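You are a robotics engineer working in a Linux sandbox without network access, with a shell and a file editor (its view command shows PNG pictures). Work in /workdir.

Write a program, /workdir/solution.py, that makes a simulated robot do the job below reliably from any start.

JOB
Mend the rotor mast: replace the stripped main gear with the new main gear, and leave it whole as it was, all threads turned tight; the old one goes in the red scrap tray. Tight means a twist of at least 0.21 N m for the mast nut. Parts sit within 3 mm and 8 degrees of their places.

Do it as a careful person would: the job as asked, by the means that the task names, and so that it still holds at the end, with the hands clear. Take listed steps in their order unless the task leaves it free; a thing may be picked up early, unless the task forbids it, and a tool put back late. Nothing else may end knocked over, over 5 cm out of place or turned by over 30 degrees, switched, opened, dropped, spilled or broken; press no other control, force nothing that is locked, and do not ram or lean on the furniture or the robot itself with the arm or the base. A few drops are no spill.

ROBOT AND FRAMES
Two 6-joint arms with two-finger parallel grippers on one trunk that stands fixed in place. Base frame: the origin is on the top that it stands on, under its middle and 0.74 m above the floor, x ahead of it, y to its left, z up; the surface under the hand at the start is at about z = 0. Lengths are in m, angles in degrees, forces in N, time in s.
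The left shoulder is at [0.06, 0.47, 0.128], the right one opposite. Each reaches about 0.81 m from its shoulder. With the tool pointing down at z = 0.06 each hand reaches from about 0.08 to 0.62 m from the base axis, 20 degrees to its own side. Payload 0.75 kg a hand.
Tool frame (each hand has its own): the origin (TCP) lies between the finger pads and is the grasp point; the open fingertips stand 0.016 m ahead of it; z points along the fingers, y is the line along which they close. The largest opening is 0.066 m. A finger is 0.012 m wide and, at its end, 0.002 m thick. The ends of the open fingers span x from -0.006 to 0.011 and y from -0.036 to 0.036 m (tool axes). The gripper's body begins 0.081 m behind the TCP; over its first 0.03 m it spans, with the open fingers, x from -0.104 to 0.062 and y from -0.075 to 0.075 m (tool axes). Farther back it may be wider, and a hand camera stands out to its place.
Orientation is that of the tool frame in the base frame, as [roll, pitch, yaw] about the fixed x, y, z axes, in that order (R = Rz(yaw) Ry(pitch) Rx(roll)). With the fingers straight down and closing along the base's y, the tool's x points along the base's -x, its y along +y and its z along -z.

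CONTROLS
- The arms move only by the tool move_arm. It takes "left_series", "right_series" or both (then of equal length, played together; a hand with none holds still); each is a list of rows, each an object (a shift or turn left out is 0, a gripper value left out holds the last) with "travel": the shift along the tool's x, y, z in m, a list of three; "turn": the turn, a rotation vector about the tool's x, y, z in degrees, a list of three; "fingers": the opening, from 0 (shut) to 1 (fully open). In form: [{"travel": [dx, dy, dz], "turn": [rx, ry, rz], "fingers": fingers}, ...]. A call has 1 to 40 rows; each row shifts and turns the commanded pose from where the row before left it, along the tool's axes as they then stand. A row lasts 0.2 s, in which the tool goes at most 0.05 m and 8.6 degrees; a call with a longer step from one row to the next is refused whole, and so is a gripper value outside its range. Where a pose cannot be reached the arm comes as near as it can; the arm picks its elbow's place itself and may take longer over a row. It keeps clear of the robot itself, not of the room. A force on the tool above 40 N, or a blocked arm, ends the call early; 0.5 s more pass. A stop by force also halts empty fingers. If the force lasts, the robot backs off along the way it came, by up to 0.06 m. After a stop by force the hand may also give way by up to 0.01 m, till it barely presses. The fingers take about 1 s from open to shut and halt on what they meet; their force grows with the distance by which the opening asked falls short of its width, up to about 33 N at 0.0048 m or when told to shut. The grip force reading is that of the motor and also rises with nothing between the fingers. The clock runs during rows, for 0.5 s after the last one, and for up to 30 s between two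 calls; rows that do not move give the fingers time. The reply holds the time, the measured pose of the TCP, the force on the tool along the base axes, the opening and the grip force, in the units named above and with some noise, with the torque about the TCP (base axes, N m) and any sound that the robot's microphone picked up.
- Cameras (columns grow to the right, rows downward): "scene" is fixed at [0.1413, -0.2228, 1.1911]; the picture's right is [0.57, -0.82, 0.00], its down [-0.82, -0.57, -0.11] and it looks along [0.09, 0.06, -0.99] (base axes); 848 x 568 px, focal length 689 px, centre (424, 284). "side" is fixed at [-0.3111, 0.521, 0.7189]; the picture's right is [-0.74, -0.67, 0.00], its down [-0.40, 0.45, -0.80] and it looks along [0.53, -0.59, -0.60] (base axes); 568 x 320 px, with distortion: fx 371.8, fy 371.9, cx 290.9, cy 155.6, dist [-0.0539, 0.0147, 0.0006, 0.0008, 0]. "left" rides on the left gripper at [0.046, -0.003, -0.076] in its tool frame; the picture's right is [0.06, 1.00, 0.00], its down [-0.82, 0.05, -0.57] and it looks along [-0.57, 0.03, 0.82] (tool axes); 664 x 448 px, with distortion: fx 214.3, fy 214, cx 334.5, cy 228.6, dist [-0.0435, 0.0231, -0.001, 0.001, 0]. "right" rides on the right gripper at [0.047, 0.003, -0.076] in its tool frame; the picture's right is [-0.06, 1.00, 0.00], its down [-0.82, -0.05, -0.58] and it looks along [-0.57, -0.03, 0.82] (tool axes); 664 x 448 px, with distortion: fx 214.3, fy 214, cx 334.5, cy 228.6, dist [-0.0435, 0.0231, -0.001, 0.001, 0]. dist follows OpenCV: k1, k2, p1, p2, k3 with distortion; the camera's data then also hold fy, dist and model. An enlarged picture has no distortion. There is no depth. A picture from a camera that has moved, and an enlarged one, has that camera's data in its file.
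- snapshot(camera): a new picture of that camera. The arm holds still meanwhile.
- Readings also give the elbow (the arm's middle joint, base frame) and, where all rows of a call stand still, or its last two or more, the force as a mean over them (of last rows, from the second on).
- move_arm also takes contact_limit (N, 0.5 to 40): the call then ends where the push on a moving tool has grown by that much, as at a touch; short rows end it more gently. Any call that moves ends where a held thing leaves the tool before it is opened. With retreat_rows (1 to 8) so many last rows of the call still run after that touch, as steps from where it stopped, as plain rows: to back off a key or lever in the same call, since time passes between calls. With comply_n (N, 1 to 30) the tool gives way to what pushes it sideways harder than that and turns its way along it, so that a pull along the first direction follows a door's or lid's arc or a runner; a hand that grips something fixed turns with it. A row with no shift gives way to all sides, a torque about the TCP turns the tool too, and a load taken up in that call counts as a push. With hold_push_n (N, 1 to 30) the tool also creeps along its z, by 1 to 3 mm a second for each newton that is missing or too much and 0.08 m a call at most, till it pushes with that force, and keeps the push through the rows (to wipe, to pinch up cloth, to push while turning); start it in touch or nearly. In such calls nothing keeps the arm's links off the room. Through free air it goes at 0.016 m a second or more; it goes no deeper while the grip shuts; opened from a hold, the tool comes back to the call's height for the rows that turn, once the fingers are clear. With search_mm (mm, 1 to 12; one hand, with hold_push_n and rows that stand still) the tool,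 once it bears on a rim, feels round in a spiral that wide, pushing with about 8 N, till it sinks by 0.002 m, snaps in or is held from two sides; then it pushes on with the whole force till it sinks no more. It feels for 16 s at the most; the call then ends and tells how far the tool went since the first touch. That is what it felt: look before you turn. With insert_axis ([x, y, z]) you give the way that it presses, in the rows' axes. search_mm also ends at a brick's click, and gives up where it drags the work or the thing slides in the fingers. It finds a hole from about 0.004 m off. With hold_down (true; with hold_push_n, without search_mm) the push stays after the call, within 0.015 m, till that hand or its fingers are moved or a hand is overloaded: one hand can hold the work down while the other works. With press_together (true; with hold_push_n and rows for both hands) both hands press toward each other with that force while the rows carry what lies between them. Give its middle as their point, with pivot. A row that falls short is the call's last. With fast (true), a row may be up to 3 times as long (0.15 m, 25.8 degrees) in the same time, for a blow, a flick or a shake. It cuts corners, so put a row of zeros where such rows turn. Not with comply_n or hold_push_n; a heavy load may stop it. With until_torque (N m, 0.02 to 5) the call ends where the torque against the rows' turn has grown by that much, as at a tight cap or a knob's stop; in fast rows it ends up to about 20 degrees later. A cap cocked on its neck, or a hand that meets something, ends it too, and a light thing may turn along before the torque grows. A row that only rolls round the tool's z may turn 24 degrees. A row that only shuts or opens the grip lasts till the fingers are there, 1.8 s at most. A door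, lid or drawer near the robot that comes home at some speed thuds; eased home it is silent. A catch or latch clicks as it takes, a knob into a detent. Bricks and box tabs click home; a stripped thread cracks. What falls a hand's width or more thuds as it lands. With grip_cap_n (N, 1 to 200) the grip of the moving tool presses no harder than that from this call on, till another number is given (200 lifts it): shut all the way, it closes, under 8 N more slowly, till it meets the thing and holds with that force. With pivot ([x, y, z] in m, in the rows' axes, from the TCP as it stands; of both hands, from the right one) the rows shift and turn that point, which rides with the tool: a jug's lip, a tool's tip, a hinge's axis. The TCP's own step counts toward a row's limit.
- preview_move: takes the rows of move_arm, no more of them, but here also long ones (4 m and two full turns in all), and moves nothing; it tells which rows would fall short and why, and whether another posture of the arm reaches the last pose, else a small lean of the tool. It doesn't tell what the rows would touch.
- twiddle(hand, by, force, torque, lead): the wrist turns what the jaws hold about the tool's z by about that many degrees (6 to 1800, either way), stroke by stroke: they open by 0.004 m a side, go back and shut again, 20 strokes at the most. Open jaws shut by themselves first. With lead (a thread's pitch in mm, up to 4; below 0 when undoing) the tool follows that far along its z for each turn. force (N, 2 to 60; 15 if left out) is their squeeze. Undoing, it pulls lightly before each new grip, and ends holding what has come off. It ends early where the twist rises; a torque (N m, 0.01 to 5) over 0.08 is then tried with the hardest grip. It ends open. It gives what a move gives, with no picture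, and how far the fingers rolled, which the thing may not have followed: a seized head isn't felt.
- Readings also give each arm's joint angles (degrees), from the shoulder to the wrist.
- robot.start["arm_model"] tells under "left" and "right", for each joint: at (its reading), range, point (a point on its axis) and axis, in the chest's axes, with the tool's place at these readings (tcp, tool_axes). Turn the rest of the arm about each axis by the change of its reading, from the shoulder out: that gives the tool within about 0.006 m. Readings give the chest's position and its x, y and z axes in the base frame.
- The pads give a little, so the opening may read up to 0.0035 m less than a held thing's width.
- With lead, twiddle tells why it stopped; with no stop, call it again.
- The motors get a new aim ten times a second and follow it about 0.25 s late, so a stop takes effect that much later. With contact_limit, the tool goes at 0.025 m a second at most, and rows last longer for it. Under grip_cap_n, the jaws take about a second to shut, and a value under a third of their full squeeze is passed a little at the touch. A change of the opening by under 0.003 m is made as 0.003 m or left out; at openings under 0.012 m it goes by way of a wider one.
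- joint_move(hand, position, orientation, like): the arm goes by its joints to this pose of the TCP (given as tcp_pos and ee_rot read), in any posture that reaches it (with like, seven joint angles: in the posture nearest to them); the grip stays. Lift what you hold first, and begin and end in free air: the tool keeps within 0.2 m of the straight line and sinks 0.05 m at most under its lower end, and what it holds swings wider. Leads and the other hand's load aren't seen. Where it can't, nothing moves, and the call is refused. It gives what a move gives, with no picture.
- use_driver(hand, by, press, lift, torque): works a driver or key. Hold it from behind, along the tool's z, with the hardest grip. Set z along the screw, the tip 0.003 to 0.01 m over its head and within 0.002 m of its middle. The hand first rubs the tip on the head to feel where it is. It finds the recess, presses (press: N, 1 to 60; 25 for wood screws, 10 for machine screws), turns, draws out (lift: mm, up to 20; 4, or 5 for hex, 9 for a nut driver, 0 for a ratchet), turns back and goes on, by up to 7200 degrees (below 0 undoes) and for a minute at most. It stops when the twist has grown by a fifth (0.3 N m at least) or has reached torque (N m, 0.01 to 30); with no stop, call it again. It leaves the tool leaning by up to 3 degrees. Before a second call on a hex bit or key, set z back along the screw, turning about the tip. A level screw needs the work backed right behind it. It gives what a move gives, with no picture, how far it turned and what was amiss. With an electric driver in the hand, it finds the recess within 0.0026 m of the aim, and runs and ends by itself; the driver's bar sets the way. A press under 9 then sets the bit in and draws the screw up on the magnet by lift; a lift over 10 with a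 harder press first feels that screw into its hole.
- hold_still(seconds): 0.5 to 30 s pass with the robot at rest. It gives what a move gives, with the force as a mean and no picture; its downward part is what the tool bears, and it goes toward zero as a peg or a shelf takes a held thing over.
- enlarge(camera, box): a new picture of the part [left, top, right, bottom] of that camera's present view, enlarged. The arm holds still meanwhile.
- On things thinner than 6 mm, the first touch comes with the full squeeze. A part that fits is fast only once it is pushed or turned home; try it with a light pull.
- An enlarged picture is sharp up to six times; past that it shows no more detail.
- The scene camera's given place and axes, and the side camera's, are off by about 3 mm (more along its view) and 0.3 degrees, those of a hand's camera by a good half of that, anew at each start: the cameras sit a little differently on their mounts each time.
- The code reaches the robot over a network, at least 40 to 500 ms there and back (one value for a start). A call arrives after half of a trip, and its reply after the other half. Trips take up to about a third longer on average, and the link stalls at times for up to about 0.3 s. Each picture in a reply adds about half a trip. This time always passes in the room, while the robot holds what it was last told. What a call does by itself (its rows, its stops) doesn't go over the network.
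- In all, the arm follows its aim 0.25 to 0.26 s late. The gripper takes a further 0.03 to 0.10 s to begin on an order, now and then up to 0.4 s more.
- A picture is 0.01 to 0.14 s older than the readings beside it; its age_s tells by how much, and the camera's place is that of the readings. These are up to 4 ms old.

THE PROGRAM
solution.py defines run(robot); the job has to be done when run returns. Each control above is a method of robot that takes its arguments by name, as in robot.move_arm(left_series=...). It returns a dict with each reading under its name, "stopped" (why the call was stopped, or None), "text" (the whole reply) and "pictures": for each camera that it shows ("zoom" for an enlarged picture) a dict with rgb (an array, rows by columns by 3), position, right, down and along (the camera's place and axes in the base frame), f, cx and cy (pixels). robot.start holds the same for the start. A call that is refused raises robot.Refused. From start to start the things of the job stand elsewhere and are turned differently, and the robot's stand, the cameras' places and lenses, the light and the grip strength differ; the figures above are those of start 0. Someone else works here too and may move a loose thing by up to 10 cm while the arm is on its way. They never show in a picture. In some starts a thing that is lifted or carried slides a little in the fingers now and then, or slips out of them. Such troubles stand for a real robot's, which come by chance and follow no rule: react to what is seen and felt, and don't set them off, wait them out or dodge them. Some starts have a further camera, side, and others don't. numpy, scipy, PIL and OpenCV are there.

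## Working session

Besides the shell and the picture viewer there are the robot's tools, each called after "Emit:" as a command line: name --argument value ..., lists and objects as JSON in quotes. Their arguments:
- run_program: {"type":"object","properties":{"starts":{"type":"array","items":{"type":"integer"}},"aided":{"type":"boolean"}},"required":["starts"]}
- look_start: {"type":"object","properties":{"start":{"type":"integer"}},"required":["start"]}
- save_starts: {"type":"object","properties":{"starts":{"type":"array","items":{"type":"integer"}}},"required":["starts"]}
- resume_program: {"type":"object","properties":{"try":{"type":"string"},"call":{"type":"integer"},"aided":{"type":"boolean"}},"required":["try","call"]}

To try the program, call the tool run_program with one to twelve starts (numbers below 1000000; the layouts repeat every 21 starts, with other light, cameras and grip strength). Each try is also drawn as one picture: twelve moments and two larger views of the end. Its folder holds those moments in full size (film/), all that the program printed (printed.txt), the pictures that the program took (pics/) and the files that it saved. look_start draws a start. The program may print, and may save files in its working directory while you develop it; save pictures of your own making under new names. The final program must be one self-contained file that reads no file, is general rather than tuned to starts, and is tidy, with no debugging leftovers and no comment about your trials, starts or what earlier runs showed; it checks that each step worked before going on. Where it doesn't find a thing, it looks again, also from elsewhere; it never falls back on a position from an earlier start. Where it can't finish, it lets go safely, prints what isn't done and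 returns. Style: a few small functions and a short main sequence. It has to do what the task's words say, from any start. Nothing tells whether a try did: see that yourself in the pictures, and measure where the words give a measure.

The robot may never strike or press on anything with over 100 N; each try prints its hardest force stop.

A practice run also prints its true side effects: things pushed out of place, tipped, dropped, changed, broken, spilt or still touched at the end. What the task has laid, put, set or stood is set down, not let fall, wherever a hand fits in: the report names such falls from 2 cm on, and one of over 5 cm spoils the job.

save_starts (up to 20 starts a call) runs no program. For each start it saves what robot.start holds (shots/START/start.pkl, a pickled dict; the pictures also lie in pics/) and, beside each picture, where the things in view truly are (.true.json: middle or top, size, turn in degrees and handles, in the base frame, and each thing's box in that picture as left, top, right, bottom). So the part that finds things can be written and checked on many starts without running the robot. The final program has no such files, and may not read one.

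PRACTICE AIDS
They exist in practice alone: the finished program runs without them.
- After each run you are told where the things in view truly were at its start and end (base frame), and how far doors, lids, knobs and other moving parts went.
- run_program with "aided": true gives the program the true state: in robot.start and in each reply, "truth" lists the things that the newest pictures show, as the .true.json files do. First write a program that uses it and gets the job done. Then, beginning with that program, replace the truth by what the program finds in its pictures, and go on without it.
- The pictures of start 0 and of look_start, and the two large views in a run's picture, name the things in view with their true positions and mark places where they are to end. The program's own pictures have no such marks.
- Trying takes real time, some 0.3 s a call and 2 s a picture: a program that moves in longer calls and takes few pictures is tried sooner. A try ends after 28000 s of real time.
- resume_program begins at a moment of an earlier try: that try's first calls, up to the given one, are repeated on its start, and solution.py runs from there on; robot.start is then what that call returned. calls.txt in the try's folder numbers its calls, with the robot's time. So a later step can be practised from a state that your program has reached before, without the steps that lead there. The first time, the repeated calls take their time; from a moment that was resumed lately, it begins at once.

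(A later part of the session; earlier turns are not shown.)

```bash
cd /workdir; ls; ls dev runs; cat dev/p1.py
```

```text
dev
pics
runs
shots
solution.py
start0
dev:
__pycache__
a.png
an1.py
an2.py
an3.py
an4.py
an5.py
an6.py
b.png
c.png
core.py
fit0.py
fit1.py
k1.pkl
k1.py
k2.py
k3.py
lay.py
lay2.py
lib.py
m0.png
m12.png
m18.png
m6.png
mont.py
p1.py
p2.py
t1.py
t2.py
t3.py
vis.py

runs:
002_start0
003_start0
004_start1
005_start1
006_start1
006_start4
007_start1
008_start1
009_start1
010_start1
011_start1
012_start1
013_start1
014_start1
"""Replace the stripped main gear of the rotor mast by the new one.

All places are in the board's frame: its origin lies on the table under the middle of the stand's nest,
y runs along the board away from the tray, and z is up. The hands read their own pose only roughly, so
each picture first tells where the hand is over the board, and then where the thing in question is.
"""
import cv2
import numpy as np
from numpy.linalg import inv, norm
from scipy.spatial.transform import Rotation


class Trouble(Exception):
    """A step did not come out as it should."""


# ---------------------------------------------------------------- poses

def pose(x=0.0, y=0.0, z=0.0, yaw=0.0, pitch=0.0, roll=0.0):
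    """A rigid transform, with its angles in degrees."""
    result = np.eye(4)
    for turn in np.diag(np.radians([roll, pitch, yaw])):
        result[:3, :3] = cv2.Rodrigues(turn)[0] @ result[:3, :3]
    result[:3, 3] = x, y, z
    return result


def shifted(start, change):
    """The pose shifted by change[:3] and turned about its own origin by change[3:] (radians)."""
    result = start.copy()
    result[:3, :3] = cv2.Rodrigues(np.asarray(change[3:], float))[0] @ start[:3, :3]
    result[:3, 3] += change[:3]
    return result


def gap(start, end):
    """The change that takes one pose to the other."""
    turn = Rotation.from_matrix(end[:3, :3] @ start[:3, :3].T).as_rotvec()
    return np.r_[end[:3, 3] - start[:3, 3], turn]


def carry(frame, points):
    return points @ frame[:3, :3].T + frame[:3, 3]


def yaw_of(frame):
    return np.degrees(np.arctan2(frame[1, 0], frame[0, 0]))


def lean_of(frame):
    return np.degrees(np.arccos(np.clip(frame[2, 2], -1, 1)))


def wrap(angle, period=360):
    return (angle + period / 2) % period - period / 2


def spread(shift, turn):
    """The covariance of a pose that is unsure by so many metres and degrees."""
    return np.diag(np.r_[np.broadcast_to(shift, 3), np.radians(np.broadcast_to(turn, 3))] ** 2)


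# ---------------------------------------------------------------- shapes
# An edge is an array of pairs: a point on it, and a second point just beside it along the edge.

def line(start, end, spacing=0.002):
    start, way = np.array(start, float), np.subtract(end, start)
    count = max(2, int(norm(way) / spacing))
    points = start + np.outer((np.arange(count) + 0.5) / count, way)
    return np.stack([points, points + 1e-4 * way / norm(way)], 1)


def ring(radius, z, x=0.0, y=0.0):
    count = int(np.clip(radius * 3000, 16, 64))
    angle = np.linspace(0, 2 * np.pi, count, endpoint=False)[:, None] + [0, 1e-4 / radius]
    return np.stack([x + radius * np.cos(angle), y + radius * np.sin(angle), z + 0 * angle], 2)


def rectangle(x0, x1, y0, y1, z, spacing=0.003):
    corners = [(x0, y0, z), (x1, y0, z), (x1, y1, z), (x0, y1, z)]
    return np.vstack([line(corners[k - 1], corners[k], spacing) for k in range(4)])


class Box:
    """A solid that shows its top edges and hides what is behind it."""

    def __init__(self, x0, x1, y0, y1, z0, z1, frame=np.eye(4)):
        self.low, self.high, self.frame = np.array([x0, y0, z0]), np.array([x1, y1, z1]), frame

    def outline(self, eye):
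        return rectangle(self.low[0], self.high[0], self.low[1], self.high[1], self.high[2])

    def passage(self, eye, rays):
        """Where each ray enters and leaves, as shares of its length."""
        ends = (np.array([self.low + 3e-4, self.high - 3e-4])[:, None] - eye) / rays
        return ends.min(0).max(1), ends.max(0).min(1)


class Cylinder(Box):
    def __init__(self, radius, z0, z1, frame=np.eye(4)):
        super().__init__(-radius, radius, -radius, radius, z0, z1, frame)
        self.radius = radius

    def outline(self, eye):
        z0, z1, distance = self.low[2], self.high[2], norm(eye[:2])
        edges = [ring(self.radius, z0), ring(self.radius, z1)]
        if distance > 1.2 * self.radius:
            for angle in np.arctan2(eye[1], eye[0]) + np.arccos(self.radius / distance) * np.array([-1, 1]):
                x, y = self.radius * np.cos(angle), self.radius * np.sin(angle)
                edges.append(line((x, y, z0), (x, y, z1)))
        return np.vstack(edges)

    def passage(self, eye, rays):
        enter, leave = super().passage(eye, rays)
        a, b = (rays[:, :2] ** 2).sum(1), rays[:, :2] @ eye[:2]
        root = np.sqrt(np.maximum(b * b - a * (eye[:2] @ eye[:2] - (self.radius - 3e-4) ** 2), 0))
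        return np.maximum(enter, (-b - root) / a), np.minimum(leave, (-b + root) / a)


class Shape:
    """Solids, the lines drawn on them, and spots that have the colour which tint() scores."""

    def __init__(self, solids=(), marks=(), tint=None, spots=None):
        self.solids, self.marks, self.tint, self.spots = list(solids), list(marks), tint, spots

    def edges(self, eye):
        """The edges that face an eye at that place."""
        edges = np.vstack(self.marks + [carry(solid.frame, solid.outline(carry(inv(solid.frame), eye)))
                                        for solid in self.solids])
        return edges[~self.hides(eye, edges[:, 0])]

    def hides(self, eye, points):
        hidden = np.zeros(len(points), bool)
        for solid in self.solids:
            back = inv(solid.frame)
            origin = carry(back, eye)
            enter, leave = solid.passage(origin, carry(back, points) - origin + 1e-9)
            hidden |= np.maximum(enter, 0) < np.minimum(leave, 1)
        return hidden


# ---------------------------------------------------------------- pictures

class View:
    """A picture, and the shapes (with their poses in the camera's frame) that may hide things in it."""

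    def __init__(self, picture):
        self.lens = picture
        self.image = cv2.GaussianBlur(picture['rgb'].astype(np.float32), (0, 0), 0.8)
        self.size = np.array(self.image.shape[1::-1])

    def project(self, points):
        lens, depth = self.lens, np.maximum(points[..., 2], 1e-3)
        x, y = points[..., 0] / depth, points[..., 1] / depth
        if 'dist' in lens:
            k1, k2, p1, p2, k3 = lens['dist']
            r = x * x + y * y
            gain = 1 + k1 * r + k2 * r ** 2 + k3 * r ** 3
            x, y = (x * gain + 2 * p1 * x * y + p2 * (r + 2 * x * x),
                    y * gain + 2 * p2 * x * y + p1 * (r + 2 * y * y))
        return np.stack([lens['cx'] + lens['f'] * x, lens['cy'] + lens.get('fy', lens['f']) * y], -1) - 0.5

    def shows(self, points, screens=()):
        """Which of the points (camera frame) are in the picture and not behind one of the screens."""
        pixels = self.project(points)
        seen = (points[:, 2] > 0.02) & (pixels > 2).all(1) & (pixels < self.size - 3).all(1)
        for shape, frame in screens:
            back = inv(frame)
            seen &= ~shape.hides(back[:3, 3], carry(back, points))
        return seen

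    def sample(self, pixels):
        return cv2.remap(self.image, pixels.astype(np.float32), None, cv2.INTER_LINEAR,
                         borderMode=cv2.BORDER_REPLICATE)

    def match(self, edges, reach):
        """For each edge point: the normal, how far along it the picture has an edge, and how clearly."""
        pixels = self.project(edges)
        along = pixels[:, 1] - pixels[:, 0]
        along /= norm(along, axis=1, keepdims=True) + 1e-12
        normal = along[:, ::-1] * [-1, 1]
        steps = np.arange(-reach - 2, reach + 2.1, 0.5)
        across = pixels[:, :1] + steps[:, None] * normal[:, None]
        profile = sum(self.sample(across + side * along[:, None]) for side in (-1.5, 0, 1.5)) / 3
        slope = 2 * norm(np.gradient(profile, axis=1), axis=2)
        before, here, after = slope[:, :-2], slope[:, 1:-1], slope[:, 2:]
        steps = steps[1:-1]
        peak = (here >= before) & (here > after) & (here > 4) & (abs(steps) <= reach)
        merit = peak * np.sqrt(np.minimum(here, 40)) * np.exp(-(steps / reach) ** 2)
        best = np.arange(len(edges)), merit.argmax(1)
        fine = (before - after)[best] / np.minimum((before - 2 * here + after)[best], -1e-6) / 4
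        return normal, steps[best[1]] + fine * peak[best], peak[best] * np.minimum(here[best] / 12, 1)


def camera_of(picture):
    """The camera's pose in the base frame, as the picture gives it."""
    result = pose(*picture['position'])
    result[:3, :3] = Rotation.from_matrix(np.c_[picture['right'], picture['down'], picture['along']]).as_matrix()
    return result


def refine(views, shape, seen, doubt, screens, guess, reaches):
    """Adjust guess till the shape, at seen(guess) in the camera's frame, lies on the pictures' edges.

    doubt is the covariance of guess about zero. Returns the new guess, its covariance, and the share of
    the shape's edges that the pictures bear out.
    """
    known = inv(doubt)
    for reach in reaches:
        frame = seen(guess)
        edges = shape.edges(inv(frame)[:3, 3])
        shown = [(view, edges[view.shows(carry(frame, edges[:, 0]), screens)]) for view in views]
        shown = [(view, edges) for view, edges in shown if len(edges) > 8]
        if not shown:
            return guess, doubt, 0.0
        for _ in range(2):
            frame, nudged = seen(guess), [seen(guess + 1e-5 * unit) for unit in np.eye(len(guess))]
            rows = []
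            for view, edges in shown:
                normal, offset, clarity = view.match(carry(frame, edges), reach)
                pixels = view.project(np.array([carry(other, edges[:, 0]) for other in [frame] + nudged]))
                rows.append(np.c_[((pixels[1:] - pixels[0]) * normal).sum(2).T / 1e-5, offset, clarity])
            rows = np.vstack(rows)
            slopes, offset, clarity = rows[:, :-2], rows[:, -2], rows[:, -1]
            step = np.zeros(len(guess))
            for scale in reach / np.array([2, 3, 4, 4]):
                weight = clarity / (1 + ((offset - slopes @ step) / scale) ** 2) ** 2 / max(scale, 1.5) ** 2
                sureness = slopes.T @ (slopes * weight[:, None]) + known
                step = np.linalg.solve(sureness, slopes.T @ (weight * offset) - known @ guess)
            guess = guess + step
    return guess, inv(sureness), np.mean(clarity * np.exp(-((offset - slopes @ step) / 1.3) ** 2))


def fit(views, shape, seen, doubt, screens=(), starts=6):
    """The best of several refinements, which begin at guesses drawn from the doubt."""
    guesses = np.random.default_rng(0).multivariate_normal(np.zeros(len(doubt)), doubt, starts)
    guesses[0] = 0
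    results = [refine(views[-1:], shape, seen, doubt, screens, guess, reaches)
               for guess in guesses for reaches in [(16, 8, 4) if guess[0] > 0 else (6, 4)]]
    best = max(results, key=lambda result: result[2])[0]
    return refine(views, shape, seen, doubt, screens, best, (4, 2.5))


def search(view, camera, shape, around, radius, cell, yaws=(0,)):
    """The upright pose within radius of around at which the shape suits the view best, and its score."""
    edges = shape.edges(carry(inv(around), camera[:3, 3]))
    edges = edges[abs(edges[:, 1, 2] - edges[:, 0, 2]) < 1e-6]
    margin, span = int(norm(edges[:, 0, :2], axis=1).max() / cell) + 2, 2 * int(radius / cell) + 1
    steps = (np.arange(span + 2 * margin) - span // 2 - margin) * cell
    grid = np.stack(np.meshgrid(steps, steps, [0.0], indexing='ij'), -1)[:, :, 0] + around[:3, 3]
    tints, grains = {}, {}
    for level in {round(z, 3) for z in np.r_[edges[:, 0, 2], shape.spots[:, 2]]}:
        top = cv2.GaussianBlur(view.sample(view.project(carry(inv(camera), grid + [0, 0, level]))), (0, 0), 0.7)
        grain = ((np.gradient(top, axis=1) - 1j * np.gradient(top, axis=0)) ** 2).sum(2)
        tints[level], grains[level] = shape.tint(top), grain / (abs(grain) + 60)

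    def layers(maps, points):
        for (i, j), z in zip(np.rint(points[:, :2] / cell).astype(int) + margin, points[:, 2]):
            yield maps[round(z, 3)][i:i + span, j:j + span]

    best = -1.0, around
    for yaw in yaw_of(around) + np.array(yaws):
        turned = carry(pose(yaw=yaw), edges)
        along = (turned[:, 1] - turned[:, 0]) @ [1e4, -1e4j, 0]
        lines = sum(layer * way ** 2 for layer, way in zip(layers(grains, turned[:, 0]), along)).real
        colour = sum(layers(tints, carry(pose(yaw=yaw), shape.spots)))
        score = lines / len(edges) * colour / len(shape.spots)
        i, j = np.unravel_index(score.argmax(), score.shape)
        if score[i, j] > best[0]:
            best = score[i, j], pose(*grid[i + margin, j + margin], yaw)
    return best[1], best[0]
```

```bash
cd /workdir; cat dev/p2.py; cat dev/vis.py; cat dev/t1.py; cat dev/t2.py
```

```text
# ---------------------------------------------------------------- what the things look like

def hue(weights, least, width=0.08):
    """Scores pixels from 0 to 1 by how far a mix of their colour shares exceeds least."""
    return lambda rgb: np.clip((rgb @ weights / (rgb.max(-1) + 10) - least) / width, 0, 1)


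def dark(rgb):
    return np.clip((90 - rgb.max(-1)) / 30, 0, 1)


def pale(rgb):
    return np.clip((rgb.min(-1) / (rgb.max(-1) + 10) - 0.65) / 0.1, 0, 1)


def gear_shape(tint):
    holes = [ring(0.004, 0.010, y=y) for y in (-0.03, 0.03)]
    ribs = [carry(pose(yaw=yaw), line((0.02, 0, 0.0105), (0.046, 0, 0.0105), 0.004)) for yaw in range(0, 360, 60)]
    return Shape([Cylinder(0.0545, 0, 0.010), Cylinder(0.016, 0.010, 0.028)],
                 holes + ribs + [ring(0.048, 0.0105), ring(0.0062, 0.028)], tint, ring(0.04, 0.010)[::4, 0])


def head_shape():
    solids = [Cylinder(0.016, 0, 0.029)]
    for yaw in (0, 180):
        solids += [Cylinder(0.0105, 0.019, 0.052, pose(z=0.0145, yaw=yaw, roll=90)),
                   Box(-0.009, 0.009, 0.052, 0.077, 0.004, 0.025, pose(yaw=yaw))]
    return Shape(solids, [], dark, line((0, -0.06, 0.025), (0, 0.06, 0.025), 0.008)[:, 0])


def swashplate_shape():
    links = [Cylinder(0.002, 0.0257, 0.036, pose(z=0.006, yaw=yaw, pitch=90)) for yaw in (-60, 60, 180)]
    return Shape([Cylinder(0.0257, 0, 0.012), Cylinder(0.018, 0.012, 0.020), Cylinder(0.0092, 0.020, 0.036)] + links,
                 [], hue([-1, 0, 1], 0.4), ring(0.022, 0.012)[::4, 0])


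def board_shape():
    cleats = [Box(0.0512, 0.0605, -0.048, 0.048, 0.010, 0.019, pose(yaw=yaw)) for yaw in (0, 180)]
    cleats += [Box(-0.04, 0.04, 0.0612, 0.0705, 0.010, 0.019, pose(yaw=yaw)) for yaw in (0, 180)]
    spots = np.vstack([line((0.13, -0.33, 0.010), (0.13, 0.33, 0.010), 0.04),
                       line((-0.03, 0.10, 0.010), (-0.03, 0.33, 0.010), 0.04)])[:, 0]
    return Shape(cleats, [rectangle(-0.069, 0.179, -0.354, 0.354, 0.0102, 0.006)], hue([-1, 0, 1], 0.0), spots)


def fingers_shape(width):
    marks = []
    for side in (-1, 1):
        y = side * width / 2
        marks += [line((-0.0013, y, 0.016), (0.0083, y, 0.016), 0.0012),
                  line((-0.0013, y, 0.016), (-0.0073, y, -0.019)),
                  line((0.0083, y + side * 0.0027, 0.016), (0.0154, y + side * 0.0117, -0.014))]
    return Shape([], marks)


RED = hue([1, -1, 0], 0.4)
BOARD = board_shape()
STAND = Shape([Box(-0.05, 0.05, -0.06, 0.06, 0, 0.012), Cylinder(0.036, 0.032, 0.036),
               Cylinder(0.005, 0.036, 0.155), Cylinder(0.004, 0.155, 0.165)])
TRAY = Shape([], [rectangle(-0.075, 0.075, -0.075, 0.075, 0.025, 0.005)], RED,
             rectangle(-0.05, 0.05, -0.05, 0.05, 0.004, 0.025)[:, 0])
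NUT = Shape([Cylinder(0.016, 0, 0.014)], [ring(0.0047, 0.014)], hue([0.5, 0.5, -1], 0.4), ring(0.011, 0.014)[::3, 0])
HEAD = head_shape()
SWASHPLATE = swashplate_shape()
BLOCK = Shape([Cylinder(0.0148, 0, 0.028)], [ring(0.0105, 0.028), ring(0.0062, 0.028)], RED, ring(0.0127, 0.028)[::3, 0])
OLD_GEAR = gear_shape(hue([0.5, 0.5, -1], 0.15))
NEW_GEAR = gear_shape(pale)
import pickle, json, time
from PIL import Image
import numpy as np
np.set_printoptions(precision=4,suppress=True,linewidth=200)
exec(open('/workdir/dev/p1.py').read()+open('/workdir/dev/p2.py').read())
def overlay(view,items,im=None,sc=1,screens=()):
    if im is None: im=cv2.resize(view.lens['rgb'],None,fx=sc,fy=sc,interpolation=cv2.INTER_CUBIC)
    for k,(shape,frame) in enumerate(items):
        E=shape.edges(inv(frame)[:3,3]); X=carry(frame,E[:,0]); X=X[view.shows(X,screens)]
        for u in view.project(X): cv2.circle(im,tuple(int(x) for x in np.round(((u+.5)*sc-.5)*16)),14,[(255,0,255),(0,255,0),(0,255,255),(255,128,0)][k%4],-1,cv2.LINE_AA,4)
    return im
def mont(ims,n,out='/workdir/dev/b.png'):
    w=max(i.shape[1] for i in ims);h=max(i.shape[0] for i in ims)
    W=Image.new('RGB',(w*n,h*((len(ims)+n-1)//n)))
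    for k,i in enumerate(ims): W.paste(Image.fromarray(np.ascontiguousarray(i)),(w*(k%n),h*(k//n)))
    W.save(out)
from vis import *
import glob
ims=[]
for s in range(20):
    st=pickle.load(open(f'../shots/{s}/start.pkl','rb')); p=st['pictures']['scene']; v=View(p); cam=camera_of(p)
    t=json.load(open(glob.glob(f'../shots/{s}/pics/*scene.true.json')[0])); t=t['things'] if isinstance(t,dict) else t; t={x['name']:x for x in t}
    t0=time.time()
    A,sc=search(v,cam,BOARD,pose(.35,0,0),.35,.005,range(-180,180,2))
    x,cov,sup=fit([v],BOARD,lambda x:inv(cam)@shifted(A,x),spread([.006,.006,1e-4],[.01,.01,1]))
    B=shifted(A,x); t1=time.time()
    c=inv(B)@cam
    Tr,st_=search(v,c,TRAY,pose(.05,-.1,.01),.3,.003,range(-45,45,5))
    G,sg=search(v,c,NEW_GEAR,pose(.05,.1,.01),.4,.002)
    print(s,A[:2,3],yaw_of(A).round(1),round(sc,2),'fit',((B[:2,3]-t['mast stand']['centre'][:2])*1000).round(1),yaw_of(B).round(2),round(sup,2),'| tray',Tr[:2,3],yaw_of(Tr).round(),round(st_,2),'| gear',(((B@G)[:2,3]-t['main gear']['centre'][:2])*1000).round(),round(sg,2),round(t1-t0,1),round(time.time()-t1,1))
    ims.append(cv2.resize(overlay(v,[(BOARD,inv(c)),(TRAY,inv(c)@Tr),(NEW_GEAR,inv(c)@G)]),None,fx=.5,fy=.5,interpolation=cv2.INTER_AREA))
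mont(ims,5)
from vis import *
def L(run,n):
    p,r,t=pickle.load(open(f'../runs/{run}/{n}.pkl','rb')); S=pickle.load(open(f'../runs/{run}/{n}.S','rb'))
    tool=pose(*r['right_tcp_pos']); tool[:3,:3]=Rotation.from_euler('xyz',r['right_ee_rot'],degrees=True).as_matrix()
    return View(p),inv(S)@camera_of(p),inv(S)@tool
def desc(A): return f"{(A[:3,3]*1000).round(1)} yaw {yaw_of(A):.1f} up {np.degrees(A[:2,2]).round(1)}"
if __name__=='__main__':
  ims=[]
  R='011_start1'
  for a,z,sh,P,yaws in[('n5','n6',NUT,pose(.12,-.15,.01),[0]),('r8','r9',HEAD,pose(.12,-.02,.01),range(-20,20,3)),('s8','s9',SWASHPLATE,pose(.04,-.12,.01,-90),range(-60,60,4)),('b8','b9',BLOCK,pose(-.04,-.12,.01),[0])]:
    v,cam,tool=L(R,a); vz=L(R,z)[0]
    x,cov,sup=fit([v],BOARD,lambda x:inv(shifted(cam,x)),spread(.005,.7),starts=20); cam=shifted(cam,x)
    A,sc=search(v,cam,sh,P,.1,.001,yaws)
    x,cov,s2=fit([v,vz],sh,lambda x:inv(cam)@shifted(A,x),spread([.002,.002,.001],[.1,.1,4])); B=shifted(A,x)
    print(a,round(sup,2),'search',desc(A),round(sc,2),'fit',desc(B),round(s2,2))
    ims+=[overlay(v,[(sh,inv(cam)@B),(BOARD,inv(cam))]),overlay(vz,[(sh,inv(cam)@B)])]
  for R,a,z,sh,h in[(R,'n2','n3',NUT,.019),(R,'r6','r7',HEAD,.019),(R,'s6','s7',SWASHPLATE,.039),(R,'b6','b7',BLOCK,.025),('012_start1','g6',None,OLD_GEAR,.0235)]:
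    v,cam,tool=L(R,a); vs=[v]+([L(R,z)[0]] if z else [])
    A=pose(tool[0,3],tool[1,3],tool[2,3]-h-(.01 if not z else 0))
    x,cov,s2=fit(vs,sh,lambda x:inv(cam)@shifted(A,x),spread(.003,4),starts=12); B=shifted(A,x)
    print(a,desc(inv(pose(*tool[:3,3]))@B),round(s2,2),np.sqrt(np.diag(cov))*[1e3,1e3,1e3,57,57,57]); ims.append(overlay(vs[-1],[(sh,inv(cam)@B)]))
  for a in('e2','e3'):
    v,cam,tool=L('012_start1',a); vz=L('012_start1',a+'_z')[0]; A=pose(z=.01)
    x,cov,s2=fit([v,vz],STAND,lambda x:inv(cam)@shifted(A,x),spread([.002,.002,1e-4],[.1,.1,1])); B=shifted(A,x); print(a,desc(B),s2)
    ims.append(overlay(vz,[(STAND,inv(cam)@B),(BOARD,inv(cam))]))
  mont(ims[:8],4); mont(ims[8:],4,'c.png')
```

```bash
cd /workdir; cat dev/core.py; cat dev/k2.py; cat solution.py
```

```text
from fit1 import *
I6=[0,1,3,4,5,6]
BAND=np.array([0.15,0.8,0,0.42,0.15,0.2,0.15])
def gap(A,B):
    return np.r_[B[:3,3]-A[:3,3],Rot.from_matrix(B[:3,:3]@A[:3,:3].T).as_rotvec()]
def H(p,heading,tilt=0): return T(p,tool(heading,tilt))
class Arm:
    def __init__(s,d,side,model):
        s.d=d; s.side=side; s.m=model; s.slack=np.zeros(7); s.S=T((0.27,-0.08,0)); s.C=None
    def read(s,k): return s.d.last[s.side+'_'+k]
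    @property
    def pose(s): return T(*s.d.pose(s.side))
    @property
    def q(s): return np.array(s.read('joint angles'))
    @property
    def true(s): return inv(s.S)@s.pose
    def fk(s,q):
        P,R,J=fk(s.m,q); return T(P,R),J
    def ik(s,A,q):
        for _ in range(8):
            B,J=s.fk(q)
            q=q+np.degrees(J.T@np.linalg.solve(J@J.T+1e-6*np.eye(6),gap(B,A)))
        return q
    def step(s,goal,step=0.03,fingers=None,tail=0,comp=1,**k):
        q=q0=s.q; A0=s.fk(q)[0]; g=gap(A0,A0@inv(s.pose)@goal)
        n=max(1,int(np.ceil(max(np.linalg.norm(g[:3])/step,np.degrees(np.linalg.norm(g[3:]))/6))))
        slack=s.slack.copy(); C=s.fk(q+slack)[0]; rows=[]
        for i in range(1,n+1):
            q1=s.ik(T(A0[:3,3]+g[:3]*i/n,Rot.from_rotvec(g[3:]*i/n).as_matrix()@A0[:3,:3]),q)
            dq=q1-q
            if comp: slack+=(np.sign(dq)*BAND-slack)*np.clip(abs(dq)/0.12,0,1)
            q=q1; C1=s.fk(q+slack)[0]; D=inv(C)@C1; C=C1
            rows.append({'travel':D[:3,3].tolist(),'turn':rv(D[:3,:3]).tolist()})
        if fingers is not None: rows[0]['fingers']=fingers
        rows+=[{}]*tail
        for i in range(0,len(rows),40):
            r=s.d.call('move_arm',**{s.side+'_series':rows[i:i+40]},**k)
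            if r['stopped']: break
        moved=s.q-q0
        s.slack=np.where((abs(moved)>0.35)&(moved*slack>0)&(abs(slack)>0.9*BAND),np.sign(slack)*BAND,np.clip(q+slack-s.q,-BAND,BAND))
        if 'out of reach' in r['text']: print('REACH',[l for l in r['text'].split('\n') if 'out of reach' in l])
        return r
    def go(s,X,tol=None,tag='',tries=6,**k):
        goal=s.S@X
        for i in range(tries if tol else 1):
            r=s.step(goal,**k); e=gap(goal,s.pose)
            if r['stopped'] or not tol or (np.linalg.norm(e[:2])<tol and abs(e[2])<1.5*tol and np.degrees(np.linalg.norm(e[3:]))<0.7): break
        s.show(f'{tag} x{i+1} err={(e[:3]*1000).round(1)} {np.degrees(e[3:]).round(1)}',r); return r
    def show(s,tag,r=None):
        r=r or s.d.last
        print(f"[{s.d.n}] {tag} at={(s.true[:3,3]*1000).round(1)} F={s.read('wrist_force')} w={s.read('width')} g={s.read('finger_force')} Mz={s.read('moment')[2]} q5,6={s.q[5:]}",r['stopped'] or '',extra(r))
    def grip(s,f,**k):
        r=s.d.call('move_arm',**{s.side+'_series':[{'fingers':f}]},**k); s.show(f'grip {f}',r); return r
    def fixed(s,p,name):
        if s.C is None: s.C=inv(s.pose)@View(p).pose
        p=dict(p); A=s.pose@s.C; p['position']=A[:3,3]; p['right'],p['down'],p['along']=A[:3,:3].T
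        if name: s.d.keep(p,name); pickle.dump(s.S,open(name+'.S','wb'))
        return View(p)
    def roll(s,deg,fingers=None,**k):
        n=int(np.ceil(abs(deg)/23.5)); rows=[{'turn':[0,0,deg/n]} for i in range(n)]
        if fingers is not None: rows[0]['fingers']=fingers
        r=s.d.call('move_arm',**{s.side+'_series':rows},**k); s.show(f'roll {deg:.0f}',r); return r
    def state(s,name): pickle.dump((s.S,s.C,s.slack),open(name+'.st','wb'))
    def restore(s,name): s.S,s.C,s.slack=pickle.load(open('/workdir/runs/'+name+'.st','rb'))
    def view(s,name=None): return s.fixed(s.d.snap(s.side),name)
    def zoom(s,v,X,w,name=None):
        u=v.project(ap(inv(v.pose),np.array([X],float)))[0]; h=w*448/664
        u=np.clip(u,[w/2,h/2],[664-w/2,448-h/2])
        return s.fixed(s.d.zoom(s.side,[u[0]-w/2,u[1]-h/2,u[0]+w/2,u[1]+h/2]),name)
    def calibrate(s):
        v=s.view(); z=s.zoom(v,s.pose[:3,3],300)
        A=multi([v],fingers(s.read('width')),s.pose,sig=(0.002,0.05),n=8,reaches=(8,4,2))[0]
        A,sc,m,sd=fit([v,z],fingers(s.read('width')),A,sig=(0.004,0.02),reaches=(4,2))
        mount=(inv(s.pose)@A)[:3,3]; s.C=T(-mount)@s.C; print('   mount',(mount*1000).round(2),round(sc),m,(s.C[:3,3]*1000).round(1))
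    def look(s,Wd,name=None,zoom=None):
        v=s.view(name); zs=[]
        if zoom is not None:
            zs=[s.zoom(v,ap(s.S,np.array(zoom[0],float)),zoom[1],name and name+'_z')]
        A,sc,m,sd=locate(v,Wd,s.S,zs); old=s.true; s.S=A; e=gap(old,s.true)
        print(f'   look {name} score {sc:.0f}/{m} shift {(e[:3]*1000).round(1)} {np.degrees(e[3:]).round(2)} sd {(sd[:3]*1000).round(2)}')
        if name: pickle.dump(A,open(name+'.S','wb'))
        return v
def extra(r):
    keep=[l for l in r['text'].split('\n') if not l.startswith(('t:','left_','right_','chest')) and 'joints allow' not in l]
    return ' | '.join(keep)
def truth(d,names=None,name=None,cam='side'):
    r=d.call('snapshot',camera=cam)
    if name: d.keep(r['pictures'][cam],name,r)
    tr=r['truth']; tr=tr['things'] if isinstance(tr,dict) else tr
    print('   TRUE',' '.join(f"{t['name']}={(np.array(t['centre'])*1000).round().astype(int).tolist()},y{t['yaw']:.0f},t{t['tilt']}" for t in tr if t['name'] in (names or PARTS)))
PARTS=['mast nut','rotor head','swashplate','bearing block','stripped main gear','main gear','mast stand']
def world(top=0.181):
    ci,co,cz,lx,ly=.0012,.0105,.019,.040,.048
    cl=[((-.05-co,-ly,.01),(-.05-ci,ly,cz)),((.05+ci,-ly,.01),(.05+co,ly,cz)),((-lx,-.06-co,.01),(lx,-.06-ci,cz)),((-lx,.06+ci,.01),(lx,.06+co,cz))]
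    E={'mat':rect(-.069,.179,-.354,.354,.0102,0.0061)}
    for i,c in enumerate(cl): E[f'cleat{i}']=boxe(*c,0.0031)
    cy=[c for c in [(0.056,.046,.056),(.016,.056,.074),(.0148,.074,.102),(.0257,.102,.114),(.018,.114,.122),(.0092,.122,.138),(.016,.138,.167),(.016,.167,.181)] if c[2]<top+1e-4]
    if cy: E['top']=ring(cy[-1][0],cy[-1][2]+(0.0006 if top>0.18 else 0))
    if len(cy)>5: E['sw']=ring(.0257,.114)
    return Shape(E,cy,cl+[((-.05,-.06,.01),(.05,.06,.022))]+([((-.011,-.077,.142),(.011,.077,.162))] if top>0.16 else []),sides=cy[1:])
def resume(robot,S=None,start=1):
    d=Dev(robot); am=pickle.load(open(f'/workdir/shots/{start}/start.pkl','rb'))['arm_model']
    if 'left_tcp_pos' not in d.last: d.call('hold_still',seconds=0.5)
    R=Arm(d,'right',am['right']); L=Arm(d,'left',am['left'])
    if S: R.S=pickle.load(open('/workdir/runs/'+S+'.S','rb'))
    return d,R,L

def fingers(w):
    E={}
    for s in(-1,1):
        y=s*w/2
        E[f'tip{s}']=seg((-.0013,y,.016),(.0083,y,.016),8)
        E[f'far{s}']=seg((-.0013,y,.016),(-.0073,y,-.019),16)
        E[f'out{s}']=seg((.0083,y+s*.0027,.016),(.0154,y+s*.0117,-.014),16)
    return Shape(E)
from core import *
m=pickle.load(open('../shots/1/start.pkl','rb'))['arm_model']['right']
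D=pickle.load(open('k1.pkl','rb'))
def FK(q): P,R,J=fk(m,q); return T(P,R),J
def pred(x,q,P,sag):
    A,J=FK(q); dq=np.zeros(7); dq[I6]=x[:6]
    if sag: dq[[1,3]]+=x[9:11]*J[2,[1,3]]/0.4
    return inv(T((x[6]/1000+.27,x[7]/1000-.08,0),Rv([0,0,x[8]])))@P@inv(A)@FK(q+dq)[0]
for sag in(0,1):
    def res(x):
        r=[gap(pred(x,q,P,sag),X)*np.r_[[1000]*3,[57.3*4]*3] for n,q,P,X in D]
        return np.r_[np.concatenate(r),x/np.r_[[3]*6,1,1,.1,2,2]]
    s=least_squares(res,np.zeros(11),loss='soft_l1'); print(s.x.round(2))
    for (n,q,P,X),r in zip(D,s.fun[:-11].reshape(-1,6)): print(n,(X[:3,3]*1000).round(),r[:3].round(1),(r[3:]/4).round(2))
import sys; sys.path.insert(0,'/workdir/dev')
from core import *
def run(robot):
    d=Dev(robot); R=Arm(d,'right',robot.start['arm_model']['right']); L=Arm(d,'left',robot.start['arm_model']['left'])
    print('start',(inv(R.pose)@View(robot.start['pictures']['right']).pose)[:3,3]*1000)
    L.go(H((0.03,0.5,0.30),0))
    for z in(.28,.24):
        R.go(H((0,0,z),90)); ref=None
        for i in range(6):
            p=d.zoom('right',[277,80,387,154]); v=View(p); g=cv2.cvtColor(p['rgb'],cv2.COLOR_RGB2GRAY).astype('f')
            if ref is None: ref=(v,g); X=ap(v.pose,np.array([[(332-p['cx'])/p['f'],(224-p['cy'])/p['f'],1]])*.25)
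            sh=cv2.phaseCorrelate(ref[1],g)[0]
            print(i,'image',np.round(sh,1),'given',(v.project(ap(inv(v.pose),X))-ref[0].project(ap(inv(ref[0].pose),X)))[0].round(1),'cam in last read',((inv(R.pose)@v.pose)[:3,3]*1000).round(2))
            if i>=3: d.call('hold_still',seconds=.5); print('    read',R.pose[:3,3]*1000,'cam in next read',((inv(R.pose)@v.pose)[:3,3]*1000).round(2))
```

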